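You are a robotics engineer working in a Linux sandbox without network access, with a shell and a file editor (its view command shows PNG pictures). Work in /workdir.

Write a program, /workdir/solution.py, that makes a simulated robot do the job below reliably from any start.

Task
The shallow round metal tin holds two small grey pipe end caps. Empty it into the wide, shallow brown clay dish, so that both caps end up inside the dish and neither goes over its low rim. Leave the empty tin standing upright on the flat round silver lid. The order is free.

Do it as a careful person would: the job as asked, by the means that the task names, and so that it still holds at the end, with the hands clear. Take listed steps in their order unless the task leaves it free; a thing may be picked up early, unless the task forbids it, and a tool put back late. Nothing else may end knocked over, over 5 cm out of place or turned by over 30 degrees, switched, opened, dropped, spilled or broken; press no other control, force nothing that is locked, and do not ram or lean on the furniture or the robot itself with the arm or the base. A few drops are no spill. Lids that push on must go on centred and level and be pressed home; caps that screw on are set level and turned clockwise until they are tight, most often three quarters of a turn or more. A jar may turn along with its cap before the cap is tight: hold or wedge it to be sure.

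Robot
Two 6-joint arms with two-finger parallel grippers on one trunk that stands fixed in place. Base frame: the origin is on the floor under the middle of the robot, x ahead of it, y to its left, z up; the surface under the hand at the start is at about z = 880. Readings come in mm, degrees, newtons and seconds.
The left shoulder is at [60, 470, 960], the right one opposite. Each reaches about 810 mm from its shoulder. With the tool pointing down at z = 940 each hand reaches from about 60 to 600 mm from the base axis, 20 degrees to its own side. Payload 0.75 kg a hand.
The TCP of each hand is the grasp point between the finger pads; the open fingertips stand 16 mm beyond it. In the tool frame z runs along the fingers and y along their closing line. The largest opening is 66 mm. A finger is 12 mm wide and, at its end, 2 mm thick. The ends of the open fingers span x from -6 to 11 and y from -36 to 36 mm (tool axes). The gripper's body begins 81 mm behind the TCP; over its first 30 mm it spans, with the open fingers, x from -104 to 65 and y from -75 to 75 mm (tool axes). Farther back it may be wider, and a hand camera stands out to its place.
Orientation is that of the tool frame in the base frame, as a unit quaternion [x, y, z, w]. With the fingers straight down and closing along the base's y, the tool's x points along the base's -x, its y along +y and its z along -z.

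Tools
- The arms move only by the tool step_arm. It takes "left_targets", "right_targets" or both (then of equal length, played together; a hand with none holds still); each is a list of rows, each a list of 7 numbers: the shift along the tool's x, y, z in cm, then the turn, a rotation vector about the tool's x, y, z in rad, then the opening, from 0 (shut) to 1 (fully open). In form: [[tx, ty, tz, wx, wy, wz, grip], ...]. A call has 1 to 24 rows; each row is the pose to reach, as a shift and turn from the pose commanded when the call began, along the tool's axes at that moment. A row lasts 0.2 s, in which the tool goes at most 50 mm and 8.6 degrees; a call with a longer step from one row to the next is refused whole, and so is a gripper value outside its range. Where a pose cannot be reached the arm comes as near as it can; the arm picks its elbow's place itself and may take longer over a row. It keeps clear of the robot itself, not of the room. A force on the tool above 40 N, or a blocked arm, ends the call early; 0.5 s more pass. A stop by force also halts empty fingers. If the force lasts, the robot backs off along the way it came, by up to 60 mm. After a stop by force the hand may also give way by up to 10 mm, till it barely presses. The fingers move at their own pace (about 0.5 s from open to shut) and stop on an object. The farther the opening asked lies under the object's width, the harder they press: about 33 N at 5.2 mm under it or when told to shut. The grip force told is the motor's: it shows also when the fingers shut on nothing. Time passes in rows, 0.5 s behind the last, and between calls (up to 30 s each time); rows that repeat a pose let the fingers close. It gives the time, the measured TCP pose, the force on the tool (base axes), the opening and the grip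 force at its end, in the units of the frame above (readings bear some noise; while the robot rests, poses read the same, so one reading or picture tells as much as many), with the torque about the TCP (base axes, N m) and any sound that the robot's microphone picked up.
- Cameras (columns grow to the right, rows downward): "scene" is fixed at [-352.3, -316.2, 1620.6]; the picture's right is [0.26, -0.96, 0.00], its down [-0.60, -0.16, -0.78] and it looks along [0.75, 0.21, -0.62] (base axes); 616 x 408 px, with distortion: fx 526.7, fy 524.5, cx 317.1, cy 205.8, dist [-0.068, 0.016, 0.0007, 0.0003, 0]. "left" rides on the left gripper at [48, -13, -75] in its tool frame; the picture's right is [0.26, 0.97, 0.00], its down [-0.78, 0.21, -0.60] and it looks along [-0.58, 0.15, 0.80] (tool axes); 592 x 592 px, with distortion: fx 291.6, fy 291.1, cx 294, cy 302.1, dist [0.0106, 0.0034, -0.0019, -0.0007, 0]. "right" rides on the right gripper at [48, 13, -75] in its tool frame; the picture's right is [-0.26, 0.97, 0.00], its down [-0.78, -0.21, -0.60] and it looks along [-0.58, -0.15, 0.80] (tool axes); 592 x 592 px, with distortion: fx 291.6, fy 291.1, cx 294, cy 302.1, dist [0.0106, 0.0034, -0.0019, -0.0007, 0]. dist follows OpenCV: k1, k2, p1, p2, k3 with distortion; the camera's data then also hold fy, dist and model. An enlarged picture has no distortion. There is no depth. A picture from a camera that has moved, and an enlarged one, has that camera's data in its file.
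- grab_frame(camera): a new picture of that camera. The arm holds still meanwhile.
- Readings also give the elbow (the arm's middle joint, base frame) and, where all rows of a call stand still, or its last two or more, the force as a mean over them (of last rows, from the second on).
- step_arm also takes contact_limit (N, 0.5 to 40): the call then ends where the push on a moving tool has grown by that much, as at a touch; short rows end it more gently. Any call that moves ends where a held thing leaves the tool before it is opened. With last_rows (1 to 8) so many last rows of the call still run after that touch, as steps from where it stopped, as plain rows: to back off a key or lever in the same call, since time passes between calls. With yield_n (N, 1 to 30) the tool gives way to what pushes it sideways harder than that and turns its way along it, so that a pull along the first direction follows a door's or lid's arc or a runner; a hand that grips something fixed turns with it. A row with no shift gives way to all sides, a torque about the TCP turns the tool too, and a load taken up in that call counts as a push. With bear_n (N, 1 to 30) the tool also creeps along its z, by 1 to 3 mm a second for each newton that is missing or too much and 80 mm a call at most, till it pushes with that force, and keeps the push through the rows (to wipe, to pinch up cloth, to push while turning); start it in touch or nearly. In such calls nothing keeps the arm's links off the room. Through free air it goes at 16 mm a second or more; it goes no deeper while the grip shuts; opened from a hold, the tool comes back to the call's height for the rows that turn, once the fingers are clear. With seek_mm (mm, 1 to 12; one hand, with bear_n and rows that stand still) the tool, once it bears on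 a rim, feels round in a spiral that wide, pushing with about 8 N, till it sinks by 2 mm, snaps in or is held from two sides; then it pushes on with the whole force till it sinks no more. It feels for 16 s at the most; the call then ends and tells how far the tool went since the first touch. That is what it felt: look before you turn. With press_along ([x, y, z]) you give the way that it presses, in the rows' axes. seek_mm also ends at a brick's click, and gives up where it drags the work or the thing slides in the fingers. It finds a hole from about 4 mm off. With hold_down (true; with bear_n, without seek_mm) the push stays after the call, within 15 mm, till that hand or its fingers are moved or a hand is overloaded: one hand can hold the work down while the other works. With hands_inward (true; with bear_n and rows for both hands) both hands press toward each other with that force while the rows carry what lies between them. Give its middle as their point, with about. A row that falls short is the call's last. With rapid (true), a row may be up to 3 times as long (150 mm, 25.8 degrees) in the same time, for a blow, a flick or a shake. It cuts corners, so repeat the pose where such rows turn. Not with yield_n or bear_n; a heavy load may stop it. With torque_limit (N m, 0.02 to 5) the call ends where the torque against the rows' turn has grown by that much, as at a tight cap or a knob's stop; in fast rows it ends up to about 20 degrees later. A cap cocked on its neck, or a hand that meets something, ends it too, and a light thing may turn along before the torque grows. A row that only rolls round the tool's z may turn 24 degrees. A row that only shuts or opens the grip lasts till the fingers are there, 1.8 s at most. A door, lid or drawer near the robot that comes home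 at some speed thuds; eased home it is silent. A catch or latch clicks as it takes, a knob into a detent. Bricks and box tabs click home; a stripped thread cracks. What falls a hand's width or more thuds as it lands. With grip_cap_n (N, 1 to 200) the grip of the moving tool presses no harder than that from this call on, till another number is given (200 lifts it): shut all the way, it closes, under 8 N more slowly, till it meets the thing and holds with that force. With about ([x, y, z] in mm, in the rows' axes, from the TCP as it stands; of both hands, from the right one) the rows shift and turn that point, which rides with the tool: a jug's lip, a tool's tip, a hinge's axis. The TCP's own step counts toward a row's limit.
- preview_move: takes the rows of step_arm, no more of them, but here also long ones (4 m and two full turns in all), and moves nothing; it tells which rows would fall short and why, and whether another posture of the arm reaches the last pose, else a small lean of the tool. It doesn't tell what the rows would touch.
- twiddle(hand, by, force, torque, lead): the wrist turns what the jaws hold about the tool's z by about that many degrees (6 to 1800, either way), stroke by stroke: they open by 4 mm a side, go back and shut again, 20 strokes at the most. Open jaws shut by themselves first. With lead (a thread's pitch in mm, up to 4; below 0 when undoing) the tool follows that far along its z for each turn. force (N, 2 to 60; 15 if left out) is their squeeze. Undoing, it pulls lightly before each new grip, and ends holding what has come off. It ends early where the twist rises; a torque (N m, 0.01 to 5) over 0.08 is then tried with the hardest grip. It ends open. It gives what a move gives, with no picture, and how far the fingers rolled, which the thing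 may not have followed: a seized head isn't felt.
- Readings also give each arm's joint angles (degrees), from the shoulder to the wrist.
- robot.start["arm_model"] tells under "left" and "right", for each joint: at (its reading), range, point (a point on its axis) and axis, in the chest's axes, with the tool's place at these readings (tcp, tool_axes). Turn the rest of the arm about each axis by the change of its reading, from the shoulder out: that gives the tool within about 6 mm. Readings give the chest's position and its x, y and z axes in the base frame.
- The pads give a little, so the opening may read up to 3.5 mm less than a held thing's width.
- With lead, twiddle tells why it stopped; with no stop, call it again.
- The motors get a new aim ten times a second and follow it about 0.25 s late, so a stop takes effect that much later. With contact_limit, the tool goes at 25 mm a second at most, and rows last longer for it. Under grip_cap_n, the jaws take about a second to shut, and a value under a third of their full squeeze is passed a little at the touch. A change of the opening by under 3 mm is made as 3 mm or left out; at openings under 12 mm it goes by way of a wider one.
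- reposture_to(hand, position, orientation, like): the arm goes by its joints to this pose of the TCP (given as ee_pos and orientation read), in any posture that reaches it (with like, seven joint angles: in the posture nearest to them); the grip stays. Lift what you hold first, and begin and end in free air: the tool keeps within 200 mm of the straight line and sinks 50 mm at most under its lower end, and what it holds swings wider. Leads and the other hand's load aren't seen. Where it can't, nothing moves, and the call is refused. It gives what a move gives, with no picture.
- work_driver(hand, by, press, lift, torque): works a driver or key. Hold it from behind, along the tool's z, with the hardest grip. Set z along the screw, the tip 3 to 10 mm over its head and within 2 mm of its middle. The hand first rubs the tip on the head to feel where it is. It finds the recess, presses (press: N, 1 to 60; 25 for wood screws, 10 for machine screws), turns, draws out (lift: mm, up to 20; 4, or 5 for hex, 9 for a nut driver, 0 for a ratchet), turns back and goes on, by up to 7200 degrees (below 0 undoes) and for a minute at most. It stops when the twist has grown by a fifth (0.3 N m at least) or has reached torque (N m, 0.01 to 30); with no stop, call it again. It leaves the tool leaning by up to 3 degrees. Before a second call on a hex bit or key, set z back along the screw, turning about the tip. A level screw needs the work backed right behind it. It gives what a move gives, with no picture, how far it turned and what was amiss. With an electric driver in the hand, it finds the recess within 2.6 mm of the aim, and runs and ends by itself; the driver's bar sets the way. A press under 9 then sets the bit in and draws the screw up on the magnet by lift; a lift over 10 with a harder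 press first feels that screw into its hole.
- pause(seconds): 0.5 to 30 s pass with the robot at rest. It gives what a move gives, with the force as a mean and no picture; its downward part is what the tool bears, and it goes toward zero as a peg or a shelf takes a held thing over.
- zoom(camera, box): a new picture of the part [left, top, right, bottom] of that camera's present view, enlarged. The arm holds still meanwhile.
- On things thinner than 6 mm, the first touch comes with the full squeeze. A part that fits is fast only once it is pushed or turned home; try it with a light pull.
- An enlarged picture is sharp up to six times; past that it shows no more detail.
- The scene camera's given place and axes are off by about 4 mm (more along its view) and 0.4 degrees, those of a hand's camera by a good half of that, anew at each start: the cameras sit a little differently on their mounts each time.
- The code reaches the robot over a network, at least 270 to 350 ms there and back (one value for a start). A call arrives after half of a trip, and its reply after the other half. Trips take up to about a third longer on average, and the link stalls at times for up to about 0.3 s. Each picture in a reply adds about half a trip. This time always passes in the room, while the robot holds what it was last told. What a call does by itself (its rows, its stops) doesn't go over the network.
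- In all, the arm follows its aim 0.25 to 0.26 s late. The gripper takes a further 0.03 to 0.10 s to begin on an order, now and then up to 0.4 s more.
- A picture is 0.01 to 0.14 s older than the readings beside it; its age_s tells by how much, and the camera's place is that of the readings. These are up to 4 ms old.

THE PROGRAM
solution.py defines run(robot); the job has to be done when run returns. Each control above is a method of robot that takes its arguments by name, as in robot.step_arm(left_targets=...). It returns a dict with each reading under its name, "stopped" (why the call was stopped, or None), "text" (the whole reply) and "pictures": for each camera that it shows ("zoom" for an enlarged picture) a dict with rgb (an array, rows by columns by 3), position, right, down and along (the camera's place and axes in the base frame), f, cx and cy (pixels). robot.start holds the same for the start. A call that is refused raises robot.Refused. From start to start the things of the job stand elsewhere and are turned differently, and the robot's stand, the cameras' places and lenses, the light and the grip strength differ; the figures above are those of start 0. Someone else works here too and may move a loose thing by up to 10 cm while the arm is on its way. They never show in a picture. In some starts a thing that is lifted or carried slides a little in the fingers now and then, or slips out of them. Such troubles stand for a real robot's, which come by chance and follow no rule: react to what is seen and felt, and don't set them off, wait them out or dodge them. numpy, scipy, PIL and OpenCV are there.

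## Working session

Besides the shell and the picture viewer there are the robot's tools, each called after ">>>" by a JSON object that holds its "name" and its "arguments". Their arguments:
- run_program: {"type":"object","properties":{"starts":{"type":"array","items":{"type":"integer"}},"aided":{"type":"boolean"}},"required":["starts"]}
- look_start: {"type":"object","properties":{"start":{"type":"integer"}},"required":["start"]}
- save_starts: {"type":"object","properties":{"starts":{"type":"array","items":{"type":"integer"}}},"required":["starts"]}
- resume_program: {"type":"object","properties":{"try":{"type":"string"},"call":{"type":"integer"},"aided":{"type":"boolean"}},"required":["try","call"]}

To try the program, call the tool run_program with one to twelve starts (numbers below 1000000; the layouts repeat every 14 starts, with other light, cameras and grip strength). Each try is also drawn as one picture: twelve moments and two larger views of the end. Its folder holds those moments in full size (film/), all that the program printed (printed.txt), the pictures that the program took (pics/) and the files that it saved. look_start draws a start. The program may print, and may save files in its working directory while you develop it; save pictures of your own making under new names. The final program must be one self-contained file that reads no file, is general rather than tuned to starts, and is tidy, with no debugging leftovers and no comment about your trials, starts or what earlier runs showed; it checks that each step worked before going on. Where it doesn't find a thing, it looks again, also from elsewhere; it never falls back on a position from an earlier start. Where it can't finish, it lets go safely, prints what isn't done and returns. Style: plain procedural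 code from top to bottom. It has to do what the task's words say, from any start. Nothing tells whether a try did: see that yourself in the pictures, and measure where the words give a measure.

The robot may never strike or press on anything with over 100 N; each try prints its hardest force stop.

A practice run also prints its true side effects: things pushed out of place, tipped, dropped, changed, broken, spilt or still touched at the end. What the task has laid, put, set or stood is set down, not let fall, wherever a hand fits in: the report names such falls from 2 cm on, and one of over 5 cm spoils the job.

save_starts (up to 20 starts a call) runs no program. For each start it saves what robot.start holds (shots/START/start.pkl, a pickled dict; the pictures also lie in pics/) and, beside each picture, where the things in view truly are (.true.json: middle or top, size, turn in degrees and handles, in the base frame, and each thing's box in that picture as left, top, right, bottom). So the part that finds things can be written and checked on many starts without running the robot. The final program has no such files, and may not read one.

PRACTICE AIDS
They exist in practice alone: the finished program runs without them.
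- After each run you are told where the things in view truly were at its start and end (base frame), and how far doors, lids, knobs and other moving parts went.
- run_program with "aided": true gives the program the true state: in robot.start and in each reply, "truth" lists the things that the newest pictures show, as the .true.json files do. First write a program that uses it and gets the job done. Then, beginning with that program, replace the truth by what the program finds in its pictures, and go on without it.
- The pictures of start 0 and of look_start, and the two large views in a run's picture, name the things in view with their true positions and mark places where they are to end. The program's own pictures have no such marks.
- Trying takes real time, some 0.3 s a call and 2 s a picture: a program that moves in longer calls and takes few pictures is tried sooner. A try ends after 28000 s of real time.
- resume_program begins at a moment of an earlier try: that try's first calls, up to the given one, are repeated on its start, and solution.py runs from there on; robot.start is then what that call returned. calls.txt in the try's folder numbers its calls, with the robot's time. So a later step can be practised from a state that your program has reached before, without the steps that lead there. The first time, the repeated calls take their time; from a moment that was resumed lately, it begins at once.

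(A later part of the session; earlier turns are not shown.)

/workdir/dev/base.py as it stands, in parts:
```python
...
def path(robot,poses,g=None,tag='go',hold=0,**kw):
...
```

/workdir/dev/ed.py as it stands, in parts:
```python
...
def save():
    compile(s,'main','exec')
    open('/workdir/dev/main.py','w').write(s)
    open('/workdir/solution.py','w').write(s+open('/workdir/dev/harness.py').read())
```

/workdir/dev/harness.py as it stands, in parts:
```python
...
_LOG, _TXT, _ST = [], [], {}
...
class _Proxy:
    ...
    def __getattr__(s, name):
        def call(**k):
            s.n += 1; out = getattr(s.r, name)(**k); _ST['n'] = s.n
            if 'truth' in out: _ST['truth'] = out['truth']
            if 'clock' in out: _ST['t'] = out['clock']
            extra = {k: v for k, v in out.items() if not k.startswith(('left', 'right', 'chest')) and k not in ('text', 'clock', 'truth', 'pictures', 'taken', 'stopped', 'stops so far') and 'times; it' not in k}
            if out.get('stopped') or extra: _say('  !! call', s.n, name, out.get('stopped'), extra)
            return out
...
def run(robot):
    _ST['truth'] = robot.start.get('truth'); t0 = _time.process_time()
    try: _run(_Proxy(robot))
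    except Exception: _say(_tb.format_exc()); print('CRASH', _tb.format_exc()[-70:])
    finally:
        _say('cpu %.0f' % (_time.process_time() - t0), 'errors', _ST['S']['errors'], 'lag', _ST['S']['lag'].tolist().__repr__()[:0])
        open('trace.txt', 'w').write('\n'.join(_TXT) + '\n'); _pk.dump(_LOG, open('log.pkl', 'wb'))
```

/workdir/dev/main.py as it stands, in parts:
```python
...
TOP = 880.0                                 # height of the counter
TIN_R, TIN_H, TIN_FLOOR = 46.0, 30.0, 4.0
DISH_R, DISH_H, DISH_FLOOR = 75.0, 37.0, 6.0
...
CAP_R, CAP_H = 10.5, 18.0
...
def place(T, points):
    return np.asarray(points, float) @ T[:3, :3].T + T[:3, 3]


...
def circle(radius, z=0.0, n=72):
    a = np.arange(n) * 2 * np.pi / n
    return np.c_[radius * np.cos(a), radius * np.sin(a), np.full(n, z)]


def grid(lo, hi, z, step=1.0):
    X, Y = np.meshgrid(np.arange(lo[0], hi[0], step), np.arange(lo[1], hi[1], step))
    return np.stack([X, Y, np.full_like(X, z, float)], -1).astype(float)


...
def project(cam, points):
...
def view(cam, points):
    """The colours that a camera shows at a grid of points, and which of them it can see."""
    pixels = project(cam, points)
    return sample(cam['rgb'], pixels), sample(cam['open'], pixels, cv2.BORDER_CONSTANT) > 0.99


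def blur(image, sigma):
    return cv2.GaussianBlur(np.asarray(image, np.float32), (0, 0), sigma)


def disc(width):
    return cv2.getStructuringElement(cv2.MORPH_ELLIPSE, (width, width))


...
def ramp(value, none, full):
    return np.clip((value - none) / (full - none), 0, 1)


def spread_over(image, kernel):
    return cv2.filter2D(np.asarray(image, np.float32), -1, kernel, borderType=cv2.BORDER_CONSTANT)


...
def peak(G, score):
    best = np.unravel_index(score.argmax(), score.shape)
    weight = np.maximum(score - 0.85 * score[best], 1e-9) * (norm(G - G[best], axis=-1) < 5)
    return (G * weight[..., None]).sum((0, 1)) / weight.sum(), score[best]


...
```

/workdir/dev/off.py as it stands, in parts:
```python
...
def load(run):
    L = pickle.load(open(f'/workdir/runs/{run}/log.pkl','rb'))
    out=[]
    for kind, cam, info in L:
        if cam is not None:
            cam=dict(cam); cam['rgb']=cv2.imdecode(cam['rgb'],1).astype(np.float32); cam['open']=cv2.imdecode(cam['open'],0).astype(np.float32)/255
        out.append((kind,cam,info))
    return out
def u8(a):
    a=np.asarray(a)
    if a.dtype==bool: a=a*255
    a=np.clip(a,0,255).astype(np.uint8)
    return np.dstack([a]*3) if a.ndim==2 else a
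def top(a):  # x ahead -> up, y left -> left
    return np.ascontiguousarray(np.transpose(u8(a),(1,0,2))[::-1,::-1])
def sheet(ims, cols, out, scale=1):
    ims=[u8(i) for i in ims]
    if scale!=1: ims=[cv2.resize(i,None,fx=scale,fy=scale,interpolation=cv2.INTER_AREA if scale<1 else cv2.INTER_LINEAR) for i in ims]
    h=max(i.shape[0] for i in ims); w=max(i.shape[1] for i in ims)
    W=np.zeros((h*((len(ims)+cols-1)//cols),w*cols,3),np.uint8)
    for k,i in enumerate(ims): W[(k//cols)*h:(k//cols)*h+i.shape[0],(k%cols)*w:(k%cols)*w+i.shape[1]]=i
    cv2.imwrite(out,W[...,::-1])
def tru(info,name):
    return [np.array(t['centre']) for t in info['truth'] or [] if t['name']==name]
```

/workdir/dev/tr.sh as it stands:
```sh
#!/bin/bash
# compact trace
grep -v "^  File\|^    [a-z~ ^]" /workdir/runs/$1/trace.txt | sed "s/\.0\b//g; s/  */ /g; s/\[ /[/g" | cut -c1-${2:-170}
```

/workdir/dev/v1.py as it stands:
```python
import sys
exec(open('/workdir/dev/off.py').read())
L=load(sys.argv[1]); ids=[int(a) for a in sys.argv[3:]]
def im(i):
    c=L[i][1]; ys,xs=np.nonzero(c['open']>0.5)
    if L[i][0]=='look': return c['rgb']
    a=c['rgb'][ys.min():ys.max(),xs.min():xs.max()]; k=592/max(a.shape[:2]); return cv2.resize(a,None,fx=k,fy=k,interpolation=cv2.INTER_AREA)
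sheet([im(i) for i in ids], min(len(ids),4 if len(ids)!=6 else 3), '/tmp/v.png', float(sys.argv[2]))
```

```bash
cd /workdir; cat > dev/ts.sh <<'E'
#!/bin/bash
# shorter trace: ts.sh RUN from to
/workdir/dev/tr.sh $1 400 | sed "s/('cap', //g; s/('tin', /T/g; s/[(),']//g; s/ err \[\([^ ]* [^ ]* [^ ]*\) [^]]*\]/ e[\1]/; s/\([0-9][0-9][0-9]\)\.[0-9]\?/\1/g; s/\. / /g; s/\.\]/]/g" | sed -n "$2,$3p" | cut -c1-${4:-135}
E
chmod +x dev/ts.sh; dev/ts.sh 013_start55 18 78
```

```text
== grip_tin call 14 t 29.7
 stance -43 lean 40
 move c15 t35 [430 -202 974] e[0.5 0.3 -1.1] op 50 Fz -2 q [53 20 88 -41 79 -75]
 look #6 True [[460 -150 893] 0 [460 -190 893] 0 T[460 -170 895] 0]
 find tin 1 [463 -170 910 ] 1.50 next 0.23 moved 2 [T[460 -170 895] 0]
 move c17 t38 [431 -201 929] e[1.4 -0.4 0.2] op 18 Fz 5.1 q [54 23 92 -42 73 -70]
 look #7 True [[460 -150 893] 0 [460 -190 893] 0 T[460 -170 895] 0]
 find tin 1 [461 -169 910 ] 1.78 next 0.33 moved 2 [T[460 -170 895] 0]
 move c19 t42 [428 -200 906] e[0.3 -0.4 0.4] op 18 Fz 5 q [53 25 94 -42 70 -68]
 move c20 t43 [428 -200 905] e[0.1 -0.5 0.1] op 18 Fz 5.5 q [53 25 94 -42 70 -68]
 move c22 t48 [428 -198 943] e[-0.2 1.5 -2.4] op 3.8 Fz -9.4 q [53 22 91 -41 75 -73]
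== pour call 22 t 47.8
 look #8 True [[455 -148 935] 4 [457 -189 933] 4 T[455 -169 936] 4]
 rim [0.36 0.76] mid [458 -169 933] tilt 3.6 [T[456 -169 937] 4]
 held True [-1.6 -2.7 1.7 4 -2.3 0.1]
 find dish 2 [464 -310 917 ] 1.49 next 0.19 moved 2 [dish [460 -310 898] 0]
 move c25 t53 [428 -200 954] e[-0.8 -0.1 -0.4] op 3.8 Fz -7.7 q [53 21 90 -41 76 -74]
 move c26 t57 [485 -254 976] e[1.4 -0.4 -0.2] op 3.6 Fz 3.6 q [26 24 72 3 85 -3]
 look #10 True [[482 -307 947] 37 [477 -286 950] 37 T[503 -294 968] 37]
 rim [0.35 0.57] mid [505 -294 965] tilt 37.3 [T[503 -294 968] 37]
 held True [-0.5 -3 2.1 5.6 -0.5 0 ]
 find dish 2 [465 -308 917 ] 1.23 next 0.24 moved 2 [dish [460 -310 898] 0]
 move c29 t64 [455 -269 967] e[0.5 -2.3 4.7] op 3.6 Fz 0.3 q [27 -4 125 3 12 -5]
 move c30 t68 [428 -280 957] e[0.5 -1.2 0.2] op 3.6 Fz 7.8 q [29 1 150 3 -53 -6]
 move c32 t74 [483 -256 962 ] e[-0.1 -1.7 -2.6] op 3.6 Fz -5.4 q [26 23 76 3 79 -3]
 move c33 t75 [484 -255 981] e[1.1 -0.6 2.3] op 3.6 Fz -8.6 q [26 22 74 3 82 -3]
 look #12 True [[442 -329 893] 180 [424 -316 893] 180 T[504 -291 973] 39]
 rim [0.34 0.53] mid [507 -291 970] tilt 39.8 [T[505 -291 974] 39]
 held True [-0.2 -3.1 1.7 6 -1.1 0.1]
== stand_on_lid call 35 t 74.9
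 stance 19 lean 39
 move c37 t86 [421 -153 997] e[2.3 -3.2 -2.1] op 3.6 Fz -4.6 q [46 20 75 -8 78 -157]
 look #15 True [[442 -329 893] 180 [424 -316 893] 180 T[401 -111 988] 30]
 rim [0.35 0.4] mid [405 -111 985 ] tilt 33.3 [T[401 -111 988] 30]
 held True [0.6 -1.6 2.8 4.2 1.8 -0.1]
 find lid 2 [444 -45.2 884 ] 1.71 next 0.17 moved 2 [lid [441 -42 882] 0]
 stance 34 lean 42
== set_down call 39 t 86.2
 move c40 t93 [464 -83.7 971] e[-0.6 0.1 2] op 3.6 Fz 6.3 q [49 17 94 -26 30 -150]
 move c41 t94 [463 -81.7 930] e[-1.4 2.1 -1.9] op 3.6 Fz 6.4 q [49 20 98 -32 24 -144]
 look #18 True [[442 -329 893] 180 [424 -316 893] 180 T[438 -45 922] 3]
 rim [0.33 0.67] mid [441 -47.4 919] tilt 4.8 [T[438 -45 921] 3]
 held True [-1.7 -2.7 2.1 3.8 -3 0.1]
 move c44 t100 [463 -80.9 917] e[-2.4 1 -0.6] op 3.6 Fz -0.2 q [49 23 94 -25 29 -150]
 move c45 t101 [465 -81.4 918] e[-0.4 0.4 0.1] op 3.6 Fz -0.2 q [49 23 94 -25 29 -150]
 move c46 t102 [466 -82.3 915] e[0.9 -0.4 0.5] op 3.6 Fz 6.2 q [49 23 94 -25 28 -150]
 move c47 t104 [466 -83.4 910] e[0.6 -1.5 -1.6] op 3.6 Fz 5.4 q [49 23 94 -25 28 -149]
 move c48 t105 [466 -83.1 909] e[0.9 -1.2 0.4] op 3.6 Fz 7.6 q [49 24 94 -26 28 -149]
 move c49 t106 [467 -83.1 909] e[1.3 -1.3 2.9] op 3.6 Fz 6.7 q [49 24 95 -26 27 -149]
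 move c50 t107 [467 -82.7 909] e[1.9 -0.8 5.8] op 3.6 Fz 10.9 q [49 24 95 -27 27 -148]
 move c52 t112 [468 -83.5 990] e[0.8 -0.9 1.4] op 33.6 Fz -8.3 q [49 18 87 -19 39 -158]
== recover call 52 t 112
== take_stock call 52 t 112
== seek call 52 t 112
 stance -1 lean 37
 move c53 t115 [412 -65.9 1027] e[12.1 -3.7 -7.2] op 65.6 Fz -5.1 q [63 21 73 -35 70 -110]
 look #21 True [[442 -329 893] 180 [424 -316 893] 180 T[441 -44 899] 0]
 rim [0.84 0.83] mid [445 -47.1 895] tilt 2.1 [T[441 -44 899] 0]
 find_fallen_tin True
 find lid 1 [431 -49 884 ] 0.16 next 0.13 NONE [lid [441 -42 882] 0]
== seek call 55 t 114
```

```bash
cd /workdir && dev/ts.sh 013_start55 79 150 | grep -v "^ look\|stance" | head -56; python dev/v1.py 013_start55 0.6 21 24
```

```text
 move c56 t123 [453 -312 1034 ] e[34.6 -0.3 -0.8] op 65.6 Fz 4.1 q [40 -8 111 -36 60 -110]
 find dish 1 [462 -309 917 ] 1.42 next 0.18 moved 3 [dish [460 -310 898] 0]
 caps_in_dish 0
 find lid 1 [443 -62.2 884 ] 0.22 next 0.09 NONE [lid [441 -42 882] 0]
 take_stock 2 np.True_
== grip_tin call 58 t 122
 move c59 t129 [452 -87.5 969 ] e[11.5 4 -7.4] op 50.6 Fz -1.1 q [58 21 86 -41 56 -104]
 move c60 t131 [447 -80.8 987] e[6.7 10.6 11.5] op 50.6 Fz -7.8 q [58 21 86 -41 56 -104]
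 move c61 t132 [444 -78.9 982] e[4.2 12.5 5.7] op 50.6 Fz 3.9 q [58 21 86 -41 56 -104]
 move c62 t133 [443 -81.4 978] e[3.3 10 1.7] op 50.6 Fz 0.6 q [58 21 86 -41 56 -104]
 move c63 t134 [442 -83.4 976] e[1.6 8 0.2] op 50.6 Fz -1.2 q [58 21 86 -41 56 -104]
 find tin 1 [445 -46.1 910] 1.82 next 0.31 moved 0 [T[441 -44 899] 0]
 move c65 t138 [438 -90.8 914] e[-2.5 0.2 -16] op 29.6 Fz 5.5 q [58 25 89 -45 51 -98]
 move c66 t139 [442 -88.2 928] e[1.8 2.8 -1.8] op 17.6 Fz -5.2 q [58 25 89 -45 51 -98]
 move c67 t140 [441 -87.4 930] e[0.5 3.6 0.5] op 17.6 Fz -6.5 q [58 25 89 -45 51 -98]
 move c68 t142 [441 -89.7 930] e[0.5 1.3 0.5] op 17.6 Fz -5.6 q [58 25 89 -45 51 -98]
 find tin 1 [446 -46.4 910] 1.82 next 0.34 moved 1 [T[441 -44 899] 0]
 move c70 t145 [445 -92.1 899] e[4.4 -0.9 -7.2] op 17.6 Fz 8.7 q [58 27 91 -47 48 -95]
 move c71 t147 [446 -92.1 899] e[4.6 -0.9 -7.3] op 17.6 Fz 7.3 q [58 27 91 -47 48 -95]
 move c72 t148 [441 -89 909] e[0.1 2.2 2.7] op 17.6 Fz -0.9 q [58 27 91 -47 48 -95]
 move c73 t149 [443 -89.8 902] e[2.4 1.4 -4.3] op 17.6 Fz 1.2 q [58 27 91 -47 48 -95]
 move c74 t150 [440 -91.5 903] e[-1 -0.3 -3.4] op 17.6 Fz -6.6 q [58 27 91 -47 48 -95]
 move c75 t152 [440 -90.8 905] e[-1.4 0.4 -0.8] op 17.6 Fz -7.2 q [58 27 91 -47 48 -95]
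 move c77 t156 [438 -90.6 950 ] e[-3 0.7 3.6] op 6 Fz -9.1 q [58 24 88 -44 53 -100]
== pour call 77 t 156
 rim [0.41 0.55] mid [438 -48.2 939] tilt 2 [T[434 -46 943] 1]
 held True [-2.5 -1 1.1 -0.6 -0.3 -0 ]
 find dish 2 [464 -310 917 ] 1.53 next 0.22 moved 2 [dish [460 -310 898] 0]
 move c81 t162 [439 -90.4 955] e[-1.5 1 3.6] op 6 Fz -8.6 q [58 23 88 -43 53 -101]
 move c82 t168 [496 -240 971 ] e[15.8 11.5 -2.6] op 6 Fz 4.5 q [28 26 70 -1 87 -1]
 rim [0.41 0.61] mid [519 -276 964 ] tilt 32.3 [T[517 -276 965] 32]
 held True [-0.7 -0.6 -0.8 1 -0.2 0 ]
 find dish 2 [465 -309 917 ] 1.51 next 0.24 moved 2 [dish [460 -310 898] 0]
 move c85 t174 [473 -258 957] e[21.5 8.5 -4.9] op 5.6 Fz -1.8 q [28 -4 126 -1 12 0]
 move c86 t179 [454 -277 957] e[32.7 4.5 0.9] op 5.6 Fz 8.8 q [28 6 152 -1 -66 -1]
 move c88 t185 [490 -239 977] e[10.6 13 13.4] op 4.4 Fz -6.4 q [28 23 77 -1 79 -1]
 move c89 t186 [492 -242 985] e[12.3 10 8] op 4.4 Fz -7.6 q [28 22 75 -1 81 -1]
 rim [0.43 0.62] mid [514 -283 970] tilt 26.2 [T[512 -283 973] 26]
 held True [3.4 -0 -0.9 2.3 -11.4 0.2]
== stand_on_lid call 91 t 186
 move c92 t195 [364 -137 1012] e[-0.4 -11.3 9.9] op 4.4 Fz -7.3 q [49 21 71 0 89 -122]
 rim [0.43 0.54] mid [373 -96.9 1000] tilt 32.6 [T[368 -94 1000] 32]
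 held True [-0.1 -2 2.2 0.1 -11.7 0 ]
 find lid 2 [446 -44.3 884 ] 1.54 next 0.18 moved 2 [lid [441 -42 882] 0]
== set_down call 94 t 194
 move c95 t201 [428 -84.6 970] e[-5 1 2.2] op 4.4 Fz 4.5 q [57 27 73 -29 69 -106]
 move c96 t203 [430 -84.3 931] e[-2.5 1.3 1.3] op 4.4 Fz 6.2 q [57 29 77 -30 64 -103]
 rim [0.41 0.61] mid [444 -43.4 920] tilt 2.4 [T[440 -41 922] 2]
 held True [1.9 -1 0.1 1.1 -13.1 0.1]
 move c99 t207 [427 -89.7 912] e[-3.6 -3.4 -6.8] op 4.4 Fz -1.9 q [56 30 77 -28 64 -104]
 move c100 t208 [429 -87.8 915] e[-1.7 -1.6 -3.9] op 4.4 Fz 0 q [56 30 77 -28 64 -104]
 move c101 t210 [430 -87 917] e[-0.6 -0.7 -1.8] op 4.4 Fz -2.6 q [56 30 77 -28 64 -104]
 move c102 t211 [431 -86.4 919 ] e[0.5 -0.2 -0.7] op 4.4 Fz -1.5 q [56 30 77 -28 64 -104]
 move c103 t212 [431 -86.4 917] e[0.5 -0.2 0.8] op 4.4 Fz 5.2 q [56 31 77 -29 63 -104]
 move c104 t213 [431 -86.1 914] e[0.1 0.1 1] op 4.4 Fz 5.7 q [56 31 78 -29 63 -103]
 move c105 t215 [431 -86.1 911] e[-0.1 0.1 1] op 4.4 Fz 4.8 q [56 31 78 -29 63 -103]
```

View /tmp/v.png

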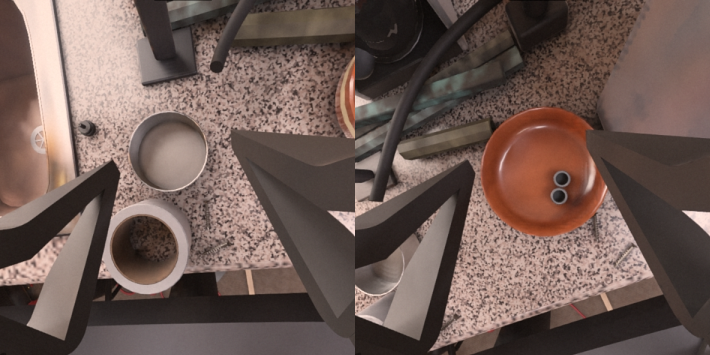

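```bash
cd /workdir && dev/tr.sh 013_start55 200 | grep "move c\(37\|52\|53\|56\|59\|60\|63\|82\|85\|86\|92\) "; tail -1 runs/013_start55/trace.txt; grep -c . runs/013_start55/printed.txt; python - <<'E'
import pickle,numpy as np
s=pickle.load(open('/workdir/shots/13/start.pkl','rb'))
print(s['arm_model']['right']['range'])
E
for r in 012_start19 012_start44 012_start45 012_start46 013_start47 013_start48 013_start49 013_start50 013_start51 013_start52 013_start53 013_start54 013_start56; do python - $r <<'E'
import sys,re,numpy as np
out=[]
for l in open('/workdir/runs/%s/trace.txt'%sys.argv[1]):
    m=re.match(r'\s+move (c\d+).*err \[([^\]]*)\].*q \[([^\]]*)\]',l)
    if m:
        e=np.array(m[2].split(),float)
        if np.linalg.norm(e[:3])>8: out.append('%s %s q%s'%(m[1],e[:3].round().astype(int).tolist(),np.array(m[3].split(),float).astype(int).tolist()))
print(sys.argv[1],'; '.join(out[:3]))
E
done
```

```text
 move c37 t86 [421.8 -153.5 997.2] err [2.3 -3.2 -2.1 -0.4 0.1 -0.4] op 3.6 Fz -4.6 q [46. 20. 75. -8. 78. -157.]
 move c52 t112 [468.8 -83.5 990.9] err [0.8 -0.9 1.4 0.1 0.2 0.4] op 33.6 Fz -8.3 q [49. 18. 87. -19. 39. -158.]
 move c53 t115 [412.5 -65.9 1027.5] err [12.1 -3.7 -7.2 -0.6 -0. 5.4] op 65.6 Fz -5.1 q [63. 21. 73. -35. 70. -110.]
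 move c56 t123 [453.1 -312.6 1034. ] err [34.6 -0.3 -0.8 0.1 -0.4 6. ] op 65.6 Fz 4.1 q [40. -8. 111. -36. 60. -110.]
 move c59 t129 [452.2 -87.5 969. ] err [11.5 4. -7.4 -1.1 -0.6 5.6] op 50.6 Fz -1.1 q [58. 21. 86. -41. 56. -104.]
 move c60 t131 [447.3 -80.8 987.9] err [6.7 10.6 11.5 0.8 -1.6 6.2] op 50.6 Fz -7.8 q [58. 21. 86. -41. 56. -104.]
 move c63 t134 [442.2 -83.4 976.6] err [1.6 8. 0.2 0.1 -0.5 3.2] op 50.6 Fz -1.2 q [58. 21. 86. -41. 56. -104.]
 move c82 t168 [496.6 -240.6 971. ] err [15.8 11.5 -2.6 -2.6 2.4 2.3] op 6 Fz 4.5 q [28. 26. 70. -1. 87. -1.]
 move c85 t174 [473.3 -258. 957.3] err [21.5 8.5 -4.9 2.9 4.3 1.7] op 5.6 Fz -1.8 q [28. -4. 126. -1. 12. 0.]
 move c86 t179 [454.6 -277.2 957.4] err [32.7 4.5 0.9 3.5 1.5 5.9] op 5.6 Fz 8.8 q [28. 6. 152. -1. -66. -1.]
 move c92 t195 [364.5 -137.2 1012.3] err [-0.4 -11.3 9.9 -2. 1.8 0.1] op 4.4 Fz -7.3 q [49. 21. 71. 0. 89. -122.]
cpu 97 errors [ -0.2  -1.1   0.3   0.2   1.9   1.4  10.2   2.6 -10.3  -0.2   0.4  -0.    2.5  -1.2   1.8   0.    0.1   0. ] lag 
8
[[-175.0, 175.0], [-104.0, 70.0], [0.0, 0.0], [2.0, 178.0], [-175.0, 175.0], [-105.0, 126.0], [-175.0, 175.0]]
012_start19 
012_start44 
012_start45 c52 [10, -6, -5] q[58, 23, 70, -34, 72, -110]; c55 [20, 0, -2] q[30, -3, 107, -29, 51, -125]; c59 [12, -5, -1] q[65, -10, 105, -35, 77, -98]
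012_start46 
013_start47 
013_start48 
013_start49 c32 [-1, 2, -9] q[28, 31, 61, -2, 97, 3]; c51 [17, -11, -8] q[61, 24, 69, -36, 74, -106]; c54 [27, -2, -1] q[39, -6, 110, -38, 62, -105]
013_start50 c53 [36, -22, -12] q[63, 28, 63, -33, 75, -111]; c56 [54, 1, -11] q[37, -8, 112, -34, 60, -109]; c59 [40, -12, -15] q[64, -6, 101, -35, 84, -92]
013_start51 c54 [15, -1, 6] q[38, 4, 97, -38, 67, -99]; c57 [9, -6, 8] q[69, -3, 97, -37, 91, -79]
013_start52 c52 [-14, 6, 0] q[40, -7, 110, -38, 61, -113]
013_start53 
013_start54 c46 [25, -18, -7] q[62, 22, 71, -33, 72, -107]; c49 [34, -1, -4] q[37, -8, 112, -34, 59, -107]; c52 [26, -6, -1] q[64, -6, 101, -35, 83, -90]
013_start56 
```

```bash
cd /workdir; python - <<'E'
h=open('/workdir/dev/harness.py').read()
h=h.replace("            if 'truth' in out:","            _ST.setdefault('texts', []).append('#%d %s rows %d: %s' % (s.n, name, len(k.get('right_targets', [])), out.get('text')))\n            if 'truth' in out:")
h=h.replace("_pk.dump(_LOG","open('texts.txt', 'w').write('\\n'.join(_ST['texts'])); _pk.dump(_LOG")
open('/workdir/dev/harness.py','w').write(h)
E
cat dev/main.py dev/harness.py > solution.py
```

```text
(no output)
```

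>>> {"name": "run_program", "arguments": {"starts": [50], "aided": true}}

```text
start 50: the program ran to its end; ended at 120 s after 63 calls; force stops 0; side effects: none; picture: runs/014_start50/film.png
truly, at the start (base frame, mm): pipe end cap middle [460.0, -150.0, 893.0], turned -90.0 degrees; clay dish middle [460.0, -310.0, 898.0], turned -90.0 degrees; pipe end cap middle [460.0, -190.0, 893.0], turned -90.0 degrees; pad tin middle [460.0, -170.0, 895.0], turned -90.0 degrees; tin lid middle [441.0, -9.0, 882.0], turned -179.0 degrees; duct tape middle [336.0, -7.0, 905.0], turned -90.0 degrees; forty millimetre deck screw middle [366.0, -343.0, 883.0], turned -20.0 degrees; forty millimetre deck screw middle [318.0, -361.0, 883.0], turned -60.0 degrees; motor oil can middle [455.0, -515.0, 1047.0], turned -94.0 degrees; forty millimetre deck screw middle [312.0, -85.0, 883.0], turned -72.0 degrees; forty millimetre deck screw middle [355.0, -80.0, 883.0], turned -5.0 degrees; pole clamp middle [553.0, -55.0, 1059.0], turned -90.0 degrees; drip emitter middle [496.0, 69.0, 890.0], turned -90.0 degrees; rusty nipple middle [559.0, -204.0, 894.0], turned -102.0 degrees; coffee maker stop button middle [671.0, -230.0, 1112.0], slid to -0.0 (shut 0.0, open 4.0); brew button middle [673.0, -190.0, 1112.0], slid to -0.0 (shut 0.0, open 4.0)
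truly, at the end (base frame, mm): pipe end cap middle [449.0, -350.0, 896.0], turned 87.0 degrees; clay dish middle [460.0, -310.0, 898.0], turned -90.0 degrees; pipe end cap middle [414.0, -333.0, 895.0], turned 125.0 degrees; pad tin middle [442.0, -10.0, 899.0], turned -23.0 degrees; tin lid middle [441.0, -9.0, 882.0], turned -179.0 degrees; duct tape middle [336.0, -7.0, 905.0], turned -90.0 degrees; forty millimetre deck screw middle [366.0, -343.0, 883.0], turned -20.0 degrees; forty millimetre deck screw middle [318.0, -361.0, 883.0], turned -60.0 degrees; forty millimetre deck screw middle [355.0, -80.0, 883.0], turned -5.0 degrees; forty millimetre deck screw middle [312.0, -85.0, 883.0], turned -72.0 degrees; rusty nipple middle [559.0, -204.0, 894.0], turned -102.0 degrees; pole clamp middle [553.0, -55.0, 1059.0], turned -90.0 degrees; corroded flat bar middle [621.0, -190.0, 912.0], turned -102.0 degrees; old pipe middle [614.0, -188.0, 892.0], turned -89.0 degrees; drip emitter middle [496.0, 69.0, 890.0], turned -90.0 degrees; motor oil can middle [455.0, -515.0, 1047.0], turned -94.0 degrees
truly, parts that move: coffee maker stop button slides from 0 (shut) to 4 (open) mm: -0 at the start, -0 to -0 on the way, -0 at the end; brew button slides from 0 (shut) to 4 (open) mm: -0 at the start, -0 to -0 on the way, -0 at the end; coffee pad drawer slides from 0 (shut) to 95 (open) mm: 0 at the start, 0 to 0 on the way, 0 at the end
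```

```bash
cd /workdir && dev/ts.sh 014_start50 1 200 | grep " move" | tail -6; python - <<'E'
import re,collections
t=open('/workdir/runs/014_start50/texts.txt').read()
calls=re.split(r'\n(?=#\d+ )',t)
c=collections.defaultdict(list)
for x in calls:
    for l in x.split('\n'):
        l2=re.sub(r'[-\d.]+','N',l)
        if not re.match(r'(left|right)_|chest|clock|truth',l2): c[l2[:150]].append(x.split()[0])
for k,v in c.items(): print(len(v),v[-3:],k)
E
```

```text
 move c53 t101 [455 -38.5 920 ] e[0.6 -0.8 2.4] op 5.5 Fz 3.1 q [50 29 84 -24 36 -142]
 move c55 t106 [455 -38.6 991] e[0.2 -0.1 1.5] op 34.3 Fz -9.5 q [50 25 77 -19 47 -149]
 move c56 t108 [427 -37.3 1020] e[37.4 -18.1 -14.1] op 66 Fz -6.6 q [63 28 63 -32 75 -111]
 move c59 t115 [480 -306 1022] e[72.8 2.2 -12.5] op 66 Fz 3.1 q [37 -8 112 -34 60 -109]
 find dish 1 [455 -304 917 ] 1.58 next 0.22 moved 1 [dish [460 -310 898] 0]
 move c62 t120 [358 -220 1059] e[58.6 -16.5 -20.1] op 66 Fz -8.9 q [64 -6 101 -35 84 -92]
16 ['#48', '#58', '#61'] #N zoom rows N: N times; it has an f, cx and cy of its own
34 ['#56', '#59', '#62'] #N step_arm rows N: clock: N
34 ['#56', '#59', '#62'] right joints allow a turn about the tool's z of: [N, N]
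12 ['#57', '#60', '#63'] #N grab_frame rows N: taken
1 ['#36'] #N pause rows N: clock: N
1 ['#56'] right hand out of reach, approached as far as the arm can: row N (row N: the arm would meet the other arm; short by N mm and N degrees)
2 ['#56', '#59'] the right forearm leant on something, up to N N
```

```bash
cd /workdir && python - <<'E'
import re,pickle
t=open('/workdir/runs/014_start50/texts.txt').read()
calls=re.split(r'\n(?=#\d+ )',t)
for x in calls:
    if x.startswith(('#56 ','#59 ')): print('\n'.join(l[:220] for l in x.split('\n') if not l.startswith(('truth','chest','left_f','left_t','left_op','right_t','right_fi'))))
for k in range(14):
    s=pickle.load(open(f'/workdir/shots/{k}/start.pkl','rb'))
    print(k,s['left_ee_pos'],s['left_elbow'],s['left_joint angles'][0],'|',s['right_ee_pos'])
E
ls runs/014_start50/film
```

```text
#56 step_arm rows 6: clock: 107.9
left_ee_pos: [285.9, 44.0, 1104.2]
left_orientation: [0.009, 1.0, 0.004, -0.003]
left_joint angles: [62.0, 32.2, 0.0, 33.8, 0.2, 114.6, 61.0]
left_elbow: [159.0, 284.0, 1182.0]
right_ee_pos: [438.2, -54.1, 1013.5]
right_orientation: [0.952, 0.06, 0.3, -0.014]
right_ft_force: [-5.4, -22.8, -6.6]
right_opening: 66.0
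right_joint angles: [56.8, 25.6, 0.0, 69.7, -29.6, 63.9, -122.2]
right_elbow: [161.0, -317.0, 1205.0]
right hand out of reach, approached as far as the arm can: row 4 (row 4: the arm would meet the other arm; short by 13.0 mm and 4.0 degrees)
right joints allow a turn about the tool's z of: [290.0, -50.0]
the right forearm leant on something, up to 14 N
#59 step_arm rows 13: clock: 115.1
left_ee_pos: [285.6, 43.5, 1104.6]
left_orientation: [0.005, 1.0, 0.003, -0.004]
left_joint angles: [62.0, 32.2, 0.0, 33.8, 0.2, 114.5, 61.6]
left_elbow: [159.0, 284.0, 1182.0]
right_ee_pos: [487.1, -321.3, 1015.4]
right_orientation: [0.95, -0.086, 0.299, 0.022]
right_ft_force: [12.3, 8.4, 3.1]
right_opening: 66.0
right_joint angles: [28.0, 1.4, 0.0, 103.9, -27.4, 49.1, -128.3]
right_elbow: [119.1, -438.9, 1257.9]
right joints allow a turn about the tool's z of: [300.0, -40.0]
the right forearm leant on something, up to 11 N
0 [300.7, 469.8, 1157.6] [18.1, 470.1, 1263.0] 0.1 | [274.1, -316.3, 1166.8]
1 [300.4, 470.1, 1148.5] [14.0, 470.1, 1261.9] -0.1 | [275.7, -223.1, 1153.4]
2 [397.7, 469.6, 1134.1] [108.1, 469.8, 1262.0] 0.1 | [300.2, -291.2, 1138.7]
3 [300.4, 470.0, 1157.9] [16.8, 469.9, 1263.0] 0.1 | [303.5, -288.1, 1167.3]
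4 [396.7, 470.2, 1100.4] [100.8, 469.9, 1263.0] -0.1 | [366.6, -311.1, 1104.1]
5 [300.1, 470.0, 1158.1] [17.1, 470.0, 1262.9] 0.1 | [268.6, -321.7, 1197.4]
6 [300.9, 469.7, 1158.5] [17.1, 469.9, 1263.2] 0.1 | [255.3, -331.8, 1176.0]
7 [288.7, 33.3, 1102.2] [167.0, 265.8, 1161.1] 62.4 | [304.1, -324.8, 1147.1]
8 [397.3, 469.7, 1128.2] [106.0, 470.2, 1262.1] 0.1 | [331.2, -344.3, 1131.9]
9 [300.3, 470.0, 1158.0] [17.0, 470.1, 1263.2] 0.0 | [310.0, -281.6, 1175.6]
10 [396.5, 470.3, 1100.5] [100.8, 470.0, 1263.1] 0.0 | [274.4, -316.3, 1104.2]
11 [396.6, 471.0, 1099.3] [101.0, 470.0, 1262.8] -0.1 | [283.7, -308.0, 1104.1]
12 [396.7, 469.4, 1099.2] [100.9, 469.9, 1263.1] 0.1 | [338.8, -344.7, 1103.7]
13 [300.0, 469.9, 1153.0] [15.9, 470.0, 1263.1] 0.1 | [316.3, -273.9, 1156.2]
00_0s.png
01_15s.png
02_23s.png
03_35s.png
04_46s.png
05_56s.png
06_68s.png
07_73s.png
08_89s.png
09_101s.png
10_108s.png
11_120s.png
```

View /workdir/runs/014_start50/film.png

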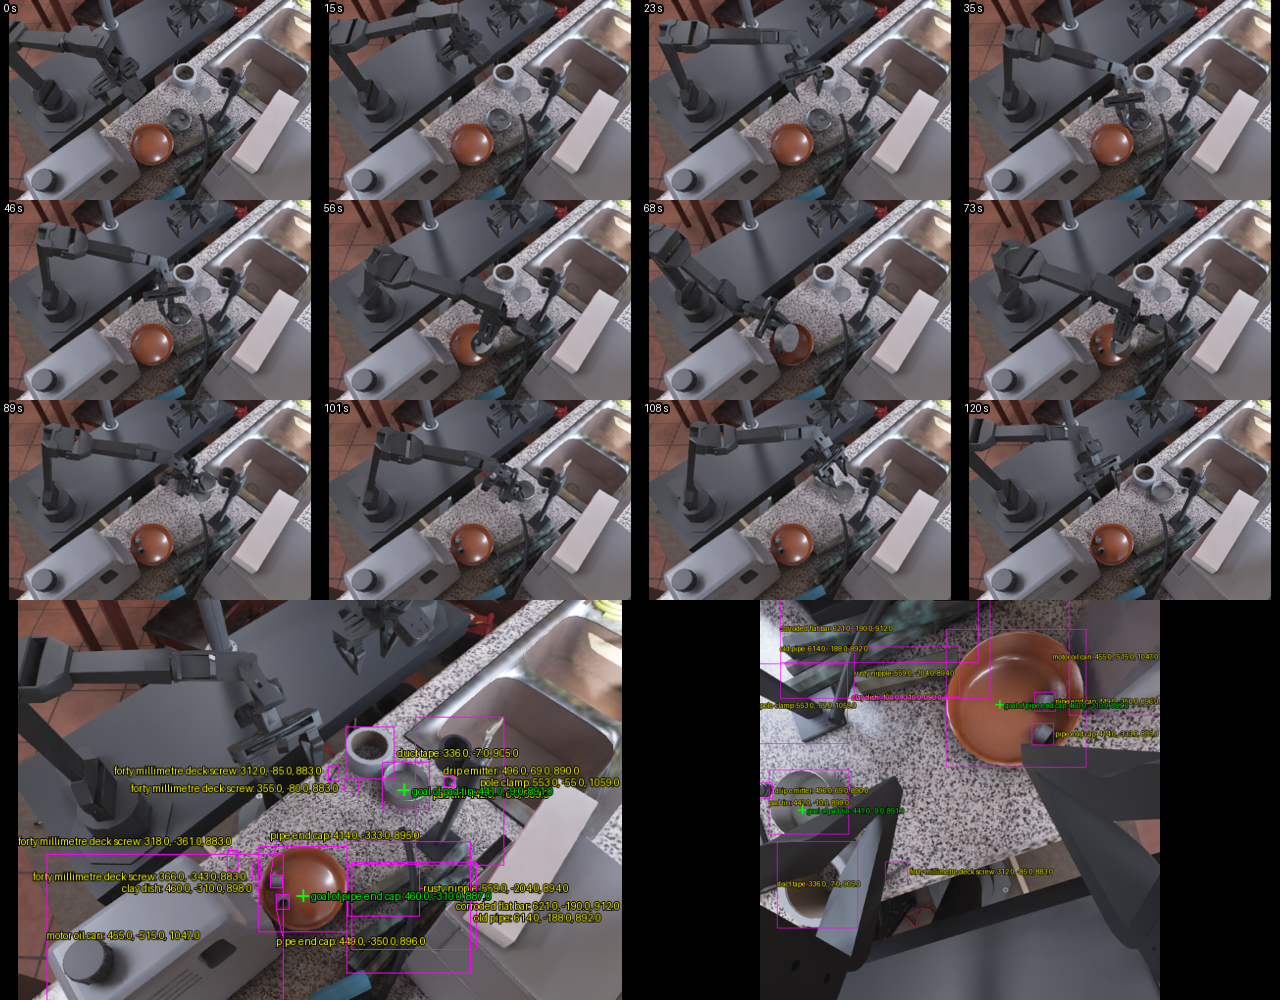

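```bash
cd /workdir
for r in 013_start48 013_start56; do echo $r; dev/ts.sh $r 1 200 | grep -B7 -A1 "SETBACK" | grep -v "^ rim\|^ held" | cut -c1-110; done
cat > dev/c1.py <<'E'
exec(open('/workdir/dev/off.py').read())
def capscore(hand,dish):
    G = grid(dish[:2] - DISH_R - 25, dish[:2] + DISH_R + 25, TOP + DISH_FLOOR + CAP_H / 2)
    rgb, seen = view(hand, G)
    r = norm(G[..., :2] - dish[:2], axis=-1)
    logs = np.log(blur(rgb, 1) + 8)
    warmth = logs[..., 0] - logs[..., 2]
    inside = seen & (r < DISH_R - 7)
    share = ramp(warmth, np.median(warmth[seen & (r > DISH_R + 12)]), np.median(warmth[inside]))
    grey = inside & (share < 0.3) & (logs[..., 1] < np.median(logs[..., 0][inside]) + 0.15)
    return G, spread_over(grey, disc(17) / disc(17).sum()), rgb
ims=[]
for run in sorted(os.listdir('/workdir/runs')):
    if run<'007' or not os.path.exists(f'/workdir/runs/{run}/log.pkl') or run[:3] in('009','010'): continue
    L=load(run); out=[]
    for i,(k,c,info) in enumerate(L):
        if k!='look' or info['held'] is not None or not c['located'] or 'dish' not in info['at']: continue
        d=info['at']['dish']
        if norm(c['T'][:2,3]-d[:2])>110 or c['T'][2,3]>1150 or not info['truth']: continue
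        td=tru(info,'clay dish')
        if not td: continue
        n=sum(norm(p[:2]-td[0][:2])<70 for p in tru(info,'pipe end cap'))
        G,s,rgb=capscore(c,d); vals=[]
        for _ in range(3):
            p,v=peak(G,s); vals.append(round(float(v),2)); s=s*(norm(G-p,axis=-1)>1.7*CAP_R)
        ok=sum(v>0.75 for v in vals)==n
        out.append(('' if ok else '!!')+'%d:%s'%(n,vals[:n+1]))
        if not ok: ims.append(top(rgb))
    print(run[4:],' '.join(out[:4]),end=' | ')
if ims: sheet(ims[:12],6,'/tmp/v.png')
E
python dev/c1.py
```

```text
013_start48
 move c22 t47 [320 -262 945] e[-0.8 0.6 -0.5] op 2.1 Fz -9.1 q [61 -4 128 -49 59 -74]
== pour call 22 t 47.4
 look #8 True [[340 -194 896] 14 [336 -244 909] 14 T[337 -225 906] 14]
 find dish 2 [412 -362 917 ] 1.62 next 0.32 moved 2 [dish [410 -360 898] 0]
 !! call 25 step_arm stopped in row 1 right hand: the held thing left the tool; the commanded pose is now the 
 SETBACK in pour the arm stopped: stopped in row 1 right hand: the held thing left the tool; the commanded pos
== recover call 25 t 52.3
--
 move c51 t113 [429 -308 963] e[-1.7 -1.5 -2.4] op 2.4 Fz -5.2 q [24 4 104 0 60 -1]
 move c52 t114 [431 -307 976] e[0.7 -0.7 -4] op 2.4 Fz -9.8 q [24 4 102 0 63 -1]
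 look #23 True [[383 -378 893] 180 [375 -357 893] 180 T[452 -344 963] 29]
== stand_on_lid call 54 t 114
 stance 33 lean 18
 SETBACK in stand_on_lid a place is out of reach
== recover call 54 t 114
013_start56
 look #28 True [[370 -346 896] 131 [361 -319 893] 180 T[366 -83 901] 3]
 find tin 1 [369 -82.8 914] 1.71 next 0.26 moved 1 [T[366 -83 901] 3]
 move c59 t132 [335 -113 915] e[-0.9 0.5 0.4] op 18.6 Fz 5.3 q [58 24 85 -12 75 -69]
 move c60 t133 [335 -113 915] e[-0.9 0.3 0] op 18.6 Fz 4.7 q [58 24 85 -12 75 -69]
 move c62 t138 [335 -114 947] e[-0.7 0.1 -7.3] op 2.6 Fz -7.7 q [58 22 81 -12 81 -71]
== stand_on_lid call 62 t 137
 stance 37 lean 15
 SETBACK in stand_on_lid a place is out of reach
== recover call 62 t 137
start14 2:[1.0, 1.0, 0.27] | start15  | start16  | start17 2:[1.0, 1.0, 0.33] | start19 2:[1.0, 1.0, 0.29] | start20 2:[1.0, 1.0, 0.41] | start22 !!2:[1.0, 0.75, 0.28] | start23  | start15 2:[1.0, 1.0, 0.27] | start16 2:[1.0, 1.0, 0.29] | start23 !!2:[1.0, 0.68, 0.38] | start25 !!2:[1.0, 0.8, 0.77] | start26 2:[1.0, 1.0, 0.38] | start27 2:[1.0, 1.0, 0.64] | start35 2:[1.0, 1.0, 0.29] | start38 1:[0.99, 0.25] | start40 !!2:[1.0, 1.0, 0.85] | start43 2:[1.0, 1.0, 0.31] | start19 2:[1.0, 1.0, 0.54] 2:[1.0, 1.0, 0.54] 2:[1.0, 1.0, 0.56] 2:[1.0, 1.0, 0.55] | start4 2:[1.0, 1.0, 0.38] 2:[1.0, 1.0, 0.43] 2:[1.0, 1.0, 0.4] 2:[1.0, 1.0, 0.39] | start19 2:[1.0, 1.0, 0.57] | start44 0:[0.47] 2:[1.0, 1.0, 0.29] | start45 2:[1.0, 1.0, 0.63] | start46 !!0:[0.92] 2:[1.0, 1.0, 0.69] | start47 2:[1.0, 1.0, 0.3] | start48 0:[0.27] 2:[1.0, 1.0, 0.38] | start49 2:[1.0, 1.0, 0.57] | start50 2:[1.0, 1.0, 0.35] | start51 !!2:[1.0, 1.0, 0.81] | start52 2:[1.0, 1.0, 0.5] | start53 2:[1.0, 1.0, 0.62] | start54 2:[1.0, 1.0, 0.46] | start55 2:[1.0, 1.0, 0.58] 2:[1.0, 1.0, 0.65] | start56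 !!2:[1.0, 1.0, 0.87] !!2:[1.0, 1.0, 0.89] | start50 !!2:[1.0, 1.0, 0.87] | 
```

View /tmp/v.png

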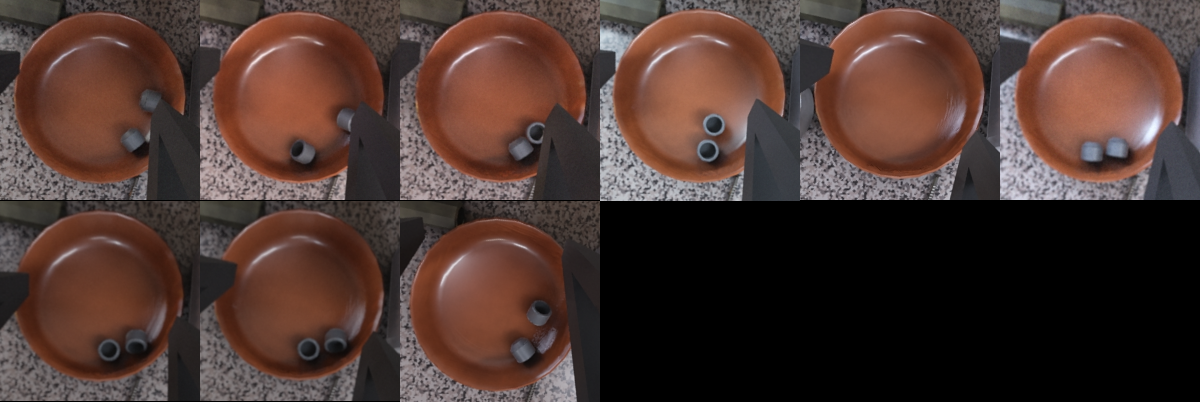

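```bash
cd /workdir && dev/ts.sh 013_start48 18 100 | grep -v "^ look\|find dish\|find lid\|^== seek" | head -44 | cut -c1-110; dev/ts.sh 013_start56 18 100 | grep "held\|rim\|^==\|stance\|take_stock" | cut -c1-100 | head -30
```

```text
== grip_tin call 13 t 28.4
 stance -18 lean 40
 move c14 t32 [320 -262 977] e[-0.5 1.5 1.9] op 50 Fz 7.5 q [61 -7 125 -47 63 -80]
 find tin 1 [338 -221 910 ] 1.72 next 0.28 moved 1 [T[338 -220 895] 0]
 move c16 t36 [322 -263 930] e[1 0.1 0.5] op 17.8 Fz 7.8 q [61 -2 129 -51 57 -71]
 find tin 1 [338 -221 910 ] 1.80 next 0.18 moved 1 [T[338 -220 895] 0]
 move c18 t40 [321 -265 905] e[0.7 -1.9 0.2] op 17.8 Fz 7.3 q [61 1 131 -54 54 -66]
 move c19 t41 [321 -265 905] e[0.5 -2 -0] op 17.8 Fz 5.9 q [61 1 131 -54 54 -66]
 move c20 t42 [321 -264 905] e[0.3 -1.5 -0.4] op 17.8 Fz 4.1 q [61 1 131 -54 54 -66]
 move c22 t47 [320 -262 945] e[-0.8 0.6 -0.5] op 2.1 Fz -9.1 q [61 -4 128 -49 59 -74]
== pour call 22 t 47.4
 rim [0.31 0.3] mid [333 -226 916 ] tilt 19.6 [T[338 -224 895] 0]
 held True [-0 -1.6 -18.9 -18.6 4.9 0.8]
 !! call 25 step_arm stopped in row 1 right hand: the held thing left the tool; the commanded pose is now the 
 SETBACK in pour the arm stopped: stopped in row 1 right hand: the held thing left the tool; the commanded pos
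== recover call 25 t 52.3
 move c27 t56 [319 -262 988] e[-0.7 1 -1.8] op 33.9 Fz -9.8 q [61 -8 123 -46 66 -82]
== take_stock call 27 t 56.4
 stance -8 lean 37
 move c28 t58 [292 -236 1034] e[0.7 -1.2 -0.2] op 66.1 Fz -8.9 q [66 -13 117 -40 70 -94]
 rim [0.86 0.85] mid [338 -225 892] tilt 0.5 [T[338 -224 895] 0]
 find_fallen_tin True
 stance -33 lean 37
 move c31 t65 [366 -351 1036] e[0.8 3.6 1.5] op 66.1 Fz -3.6 q [42 -14 118 -40 70 -94]
 caps_in_dish 0
 take_stock 2 False
== grip_tin call 33 t 65.1
 stance -19 lean 40
 move c34 t72 [321 -267 973] e[0 -0.9 0.6] op 51.4 Fz 6.6 q [61 -7 125 -47 63 -79]
 find tin 1 [339 -225 907] 1.81 next 0.31 moved 0 [T[338 -224 895] 0]
 move c36 t76 [320 -266 926] e[-0.8 0.5 -0.7] op 18.5 Fz 4.7 q [61 -2 130 -52 56 -70]
 find tin 1 [339 -224 907] 1.80 next 0.26 moved 1 [T[338 -224 895] 0]
 move c38 t80 [322 -265 903] e[0.1 0.6 0.4] op 18.5 Fz 6.7 q [61 1 132 -54 53 -65]
 move c39 t81 [322 -266 902] e[-0 0.3 -0] op 18.5 Fz 6.5 q [61 1 132 -54 53 -65]
 move c41 t86 [323 -266 943] e[0.8 0.1 0.5] op 4.5 Fz -10.2 q [61 -4 128 -50 59 -74]
== pour call 41 t 85.5
 rim [0.39 0.77] mid [338 -225 936] tilt 5.3 [T[337 -223 938] 5]
 held True [-2.8 -1.8 3.9 2.3 -4.3 0.1]
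 move c44 t91 [322 -267 951] e[0.6 -0.6 -0.9] op 4.5 Fz -10.6 q [61 -5 127 -49 60 -75]
 move c45 t96 [433 -302 972] e[-0.9 3.8 -0.9] op 3.8 Fz -2.6 q [24 13 91 0 78 -1]
 rim [0.41 0.55] mid [453 -341 959] tilt 26.5 [T[453 -339 962] 27]
 held True [-0.8 -0.8 -0.4 2.9 -12.7 0.3]
 move c48 t103 [401 -317 963] e[0.5 1.4 0.4] op 3.1 Fz -2.3 q [25 -15 145 0 -7 -1]
 move c49 t107 [373 -328 969] e[0.7 1.5 2.9] op 3.1 Fz 11.1 q [26 6 163 0 -81 -2]
== grip_tin call 11 t 26.5
 stance -15 lean 40
== pour call 19 t 44
 rim [0.33 0.72] mid [364 -161 936] tilt 2.2 [T[362 -160 937] 2]
 held True [-1.8 -3.7 -0.8 0.8 -1.5 0 ]
 rim [0.43 0.19] mid [450 -287 961] tilt 45.8 [T[449 -284 965] 36]
 held True [5.7 -1 -1.2 0.3 9.3 -0 ]
 rim [0.41 0.22] mid [453 -292 961] tilt 44.9 [T[453 -283 970] 29]
 held True [12.2 1.8 -4.5 1 14.5 -0.1]
== stand_on_lid call 32 t 72.1
 stance 37 lean 55
 rim [0.42 0.48] mid [354 -140 980] tilt 21.6 [T[352 -149 991] 14]
 held True [9.5 4.3 -8.2 2 6.4 -0.1]
 stance 37 lean 46
== set_down call 36 t 83.5
 rim [0.46 0.29] mid [374 -67.8 919] tilt 5.5 [T[367 -81 928] 8]
 held True [13.5 3.6 -9.7 3.7 11.4 -0.4]
== recover call 48 t 107
== take_stock call 48 t 107
== seek call 48 t 107
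 stance 2 lean 37
 rim [0.81 0.81] mid [368 -83.6 899] tilt 3.9 [T[366 -83 901] 3]
== seek call 51 t 109
 stance -16 lean 37
 take_stock 0 False
== grip_tin call 54 t 118
 stance -49 lean 15
== stand_on_lid call 62 t 137
 stance 37 lean 15
== recover call 62 t 137
```

```bash
cd /workdir && cat > dev/v3.py <<'E'
import sys
exec(open('/workdir/dev/off.py').read())
L=load(sys.argv[1]); ims=[]
ids=[i for i,l in enumerate(L) if l[0]=='look' and l[2]['held'] is not None][:int(sys.argv[2])]
for i in ids:
    c=L[i][1]; after=next((l[2]['held'] for l in L[i+2:] if l[0]!='stance'),None)
    print(i,c['located'],[(t['centre'],t.get('tilt')) for t in L[i][2]['truth'] if t['name']=='pad tin'])
    for cam in (c,L[i+1][1]):
        im=np.ascontiguousarray(u8(cam['rgb']))
        for H,col in ((L[i][2]['held'],(255,0,0)),(after,(0,255,0))):
            if H is None: continue
            P=project(cam,place(c['tool']@H,np.r_[circle(TIN_R,0,36),circle(TIN_R-1,TIN_FLOOR-TIN_H,36)]))
            for p in P[np.isfinite(P).all(1)]: cv2.circle(im,(int(p[0]),int(p[1])),1,col,-1)
        m=np.nanmean(P,0).astype(int); h=170 if cam is c else 110
        im=cv2.getRectSubPix(im,(2*h,2*h),(float(m[0]),float(m[1])))
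        ims.append(cv2.resize(im,(330,330)))
sheet(ims[::2]+ims[1::2],len(ids),'/tmp/v.png')
E
python dev/v3.py 013_start56 4
```

```text
8 True [([362.0, -160.0, 937.0], 2)]
10 False [([449.0, -284.0, 965.0], 36)]
12 True [([453.0, -283.0, 969.0], 29)]
15 True [([352.0, -149.0, 991.0], 14)]
```

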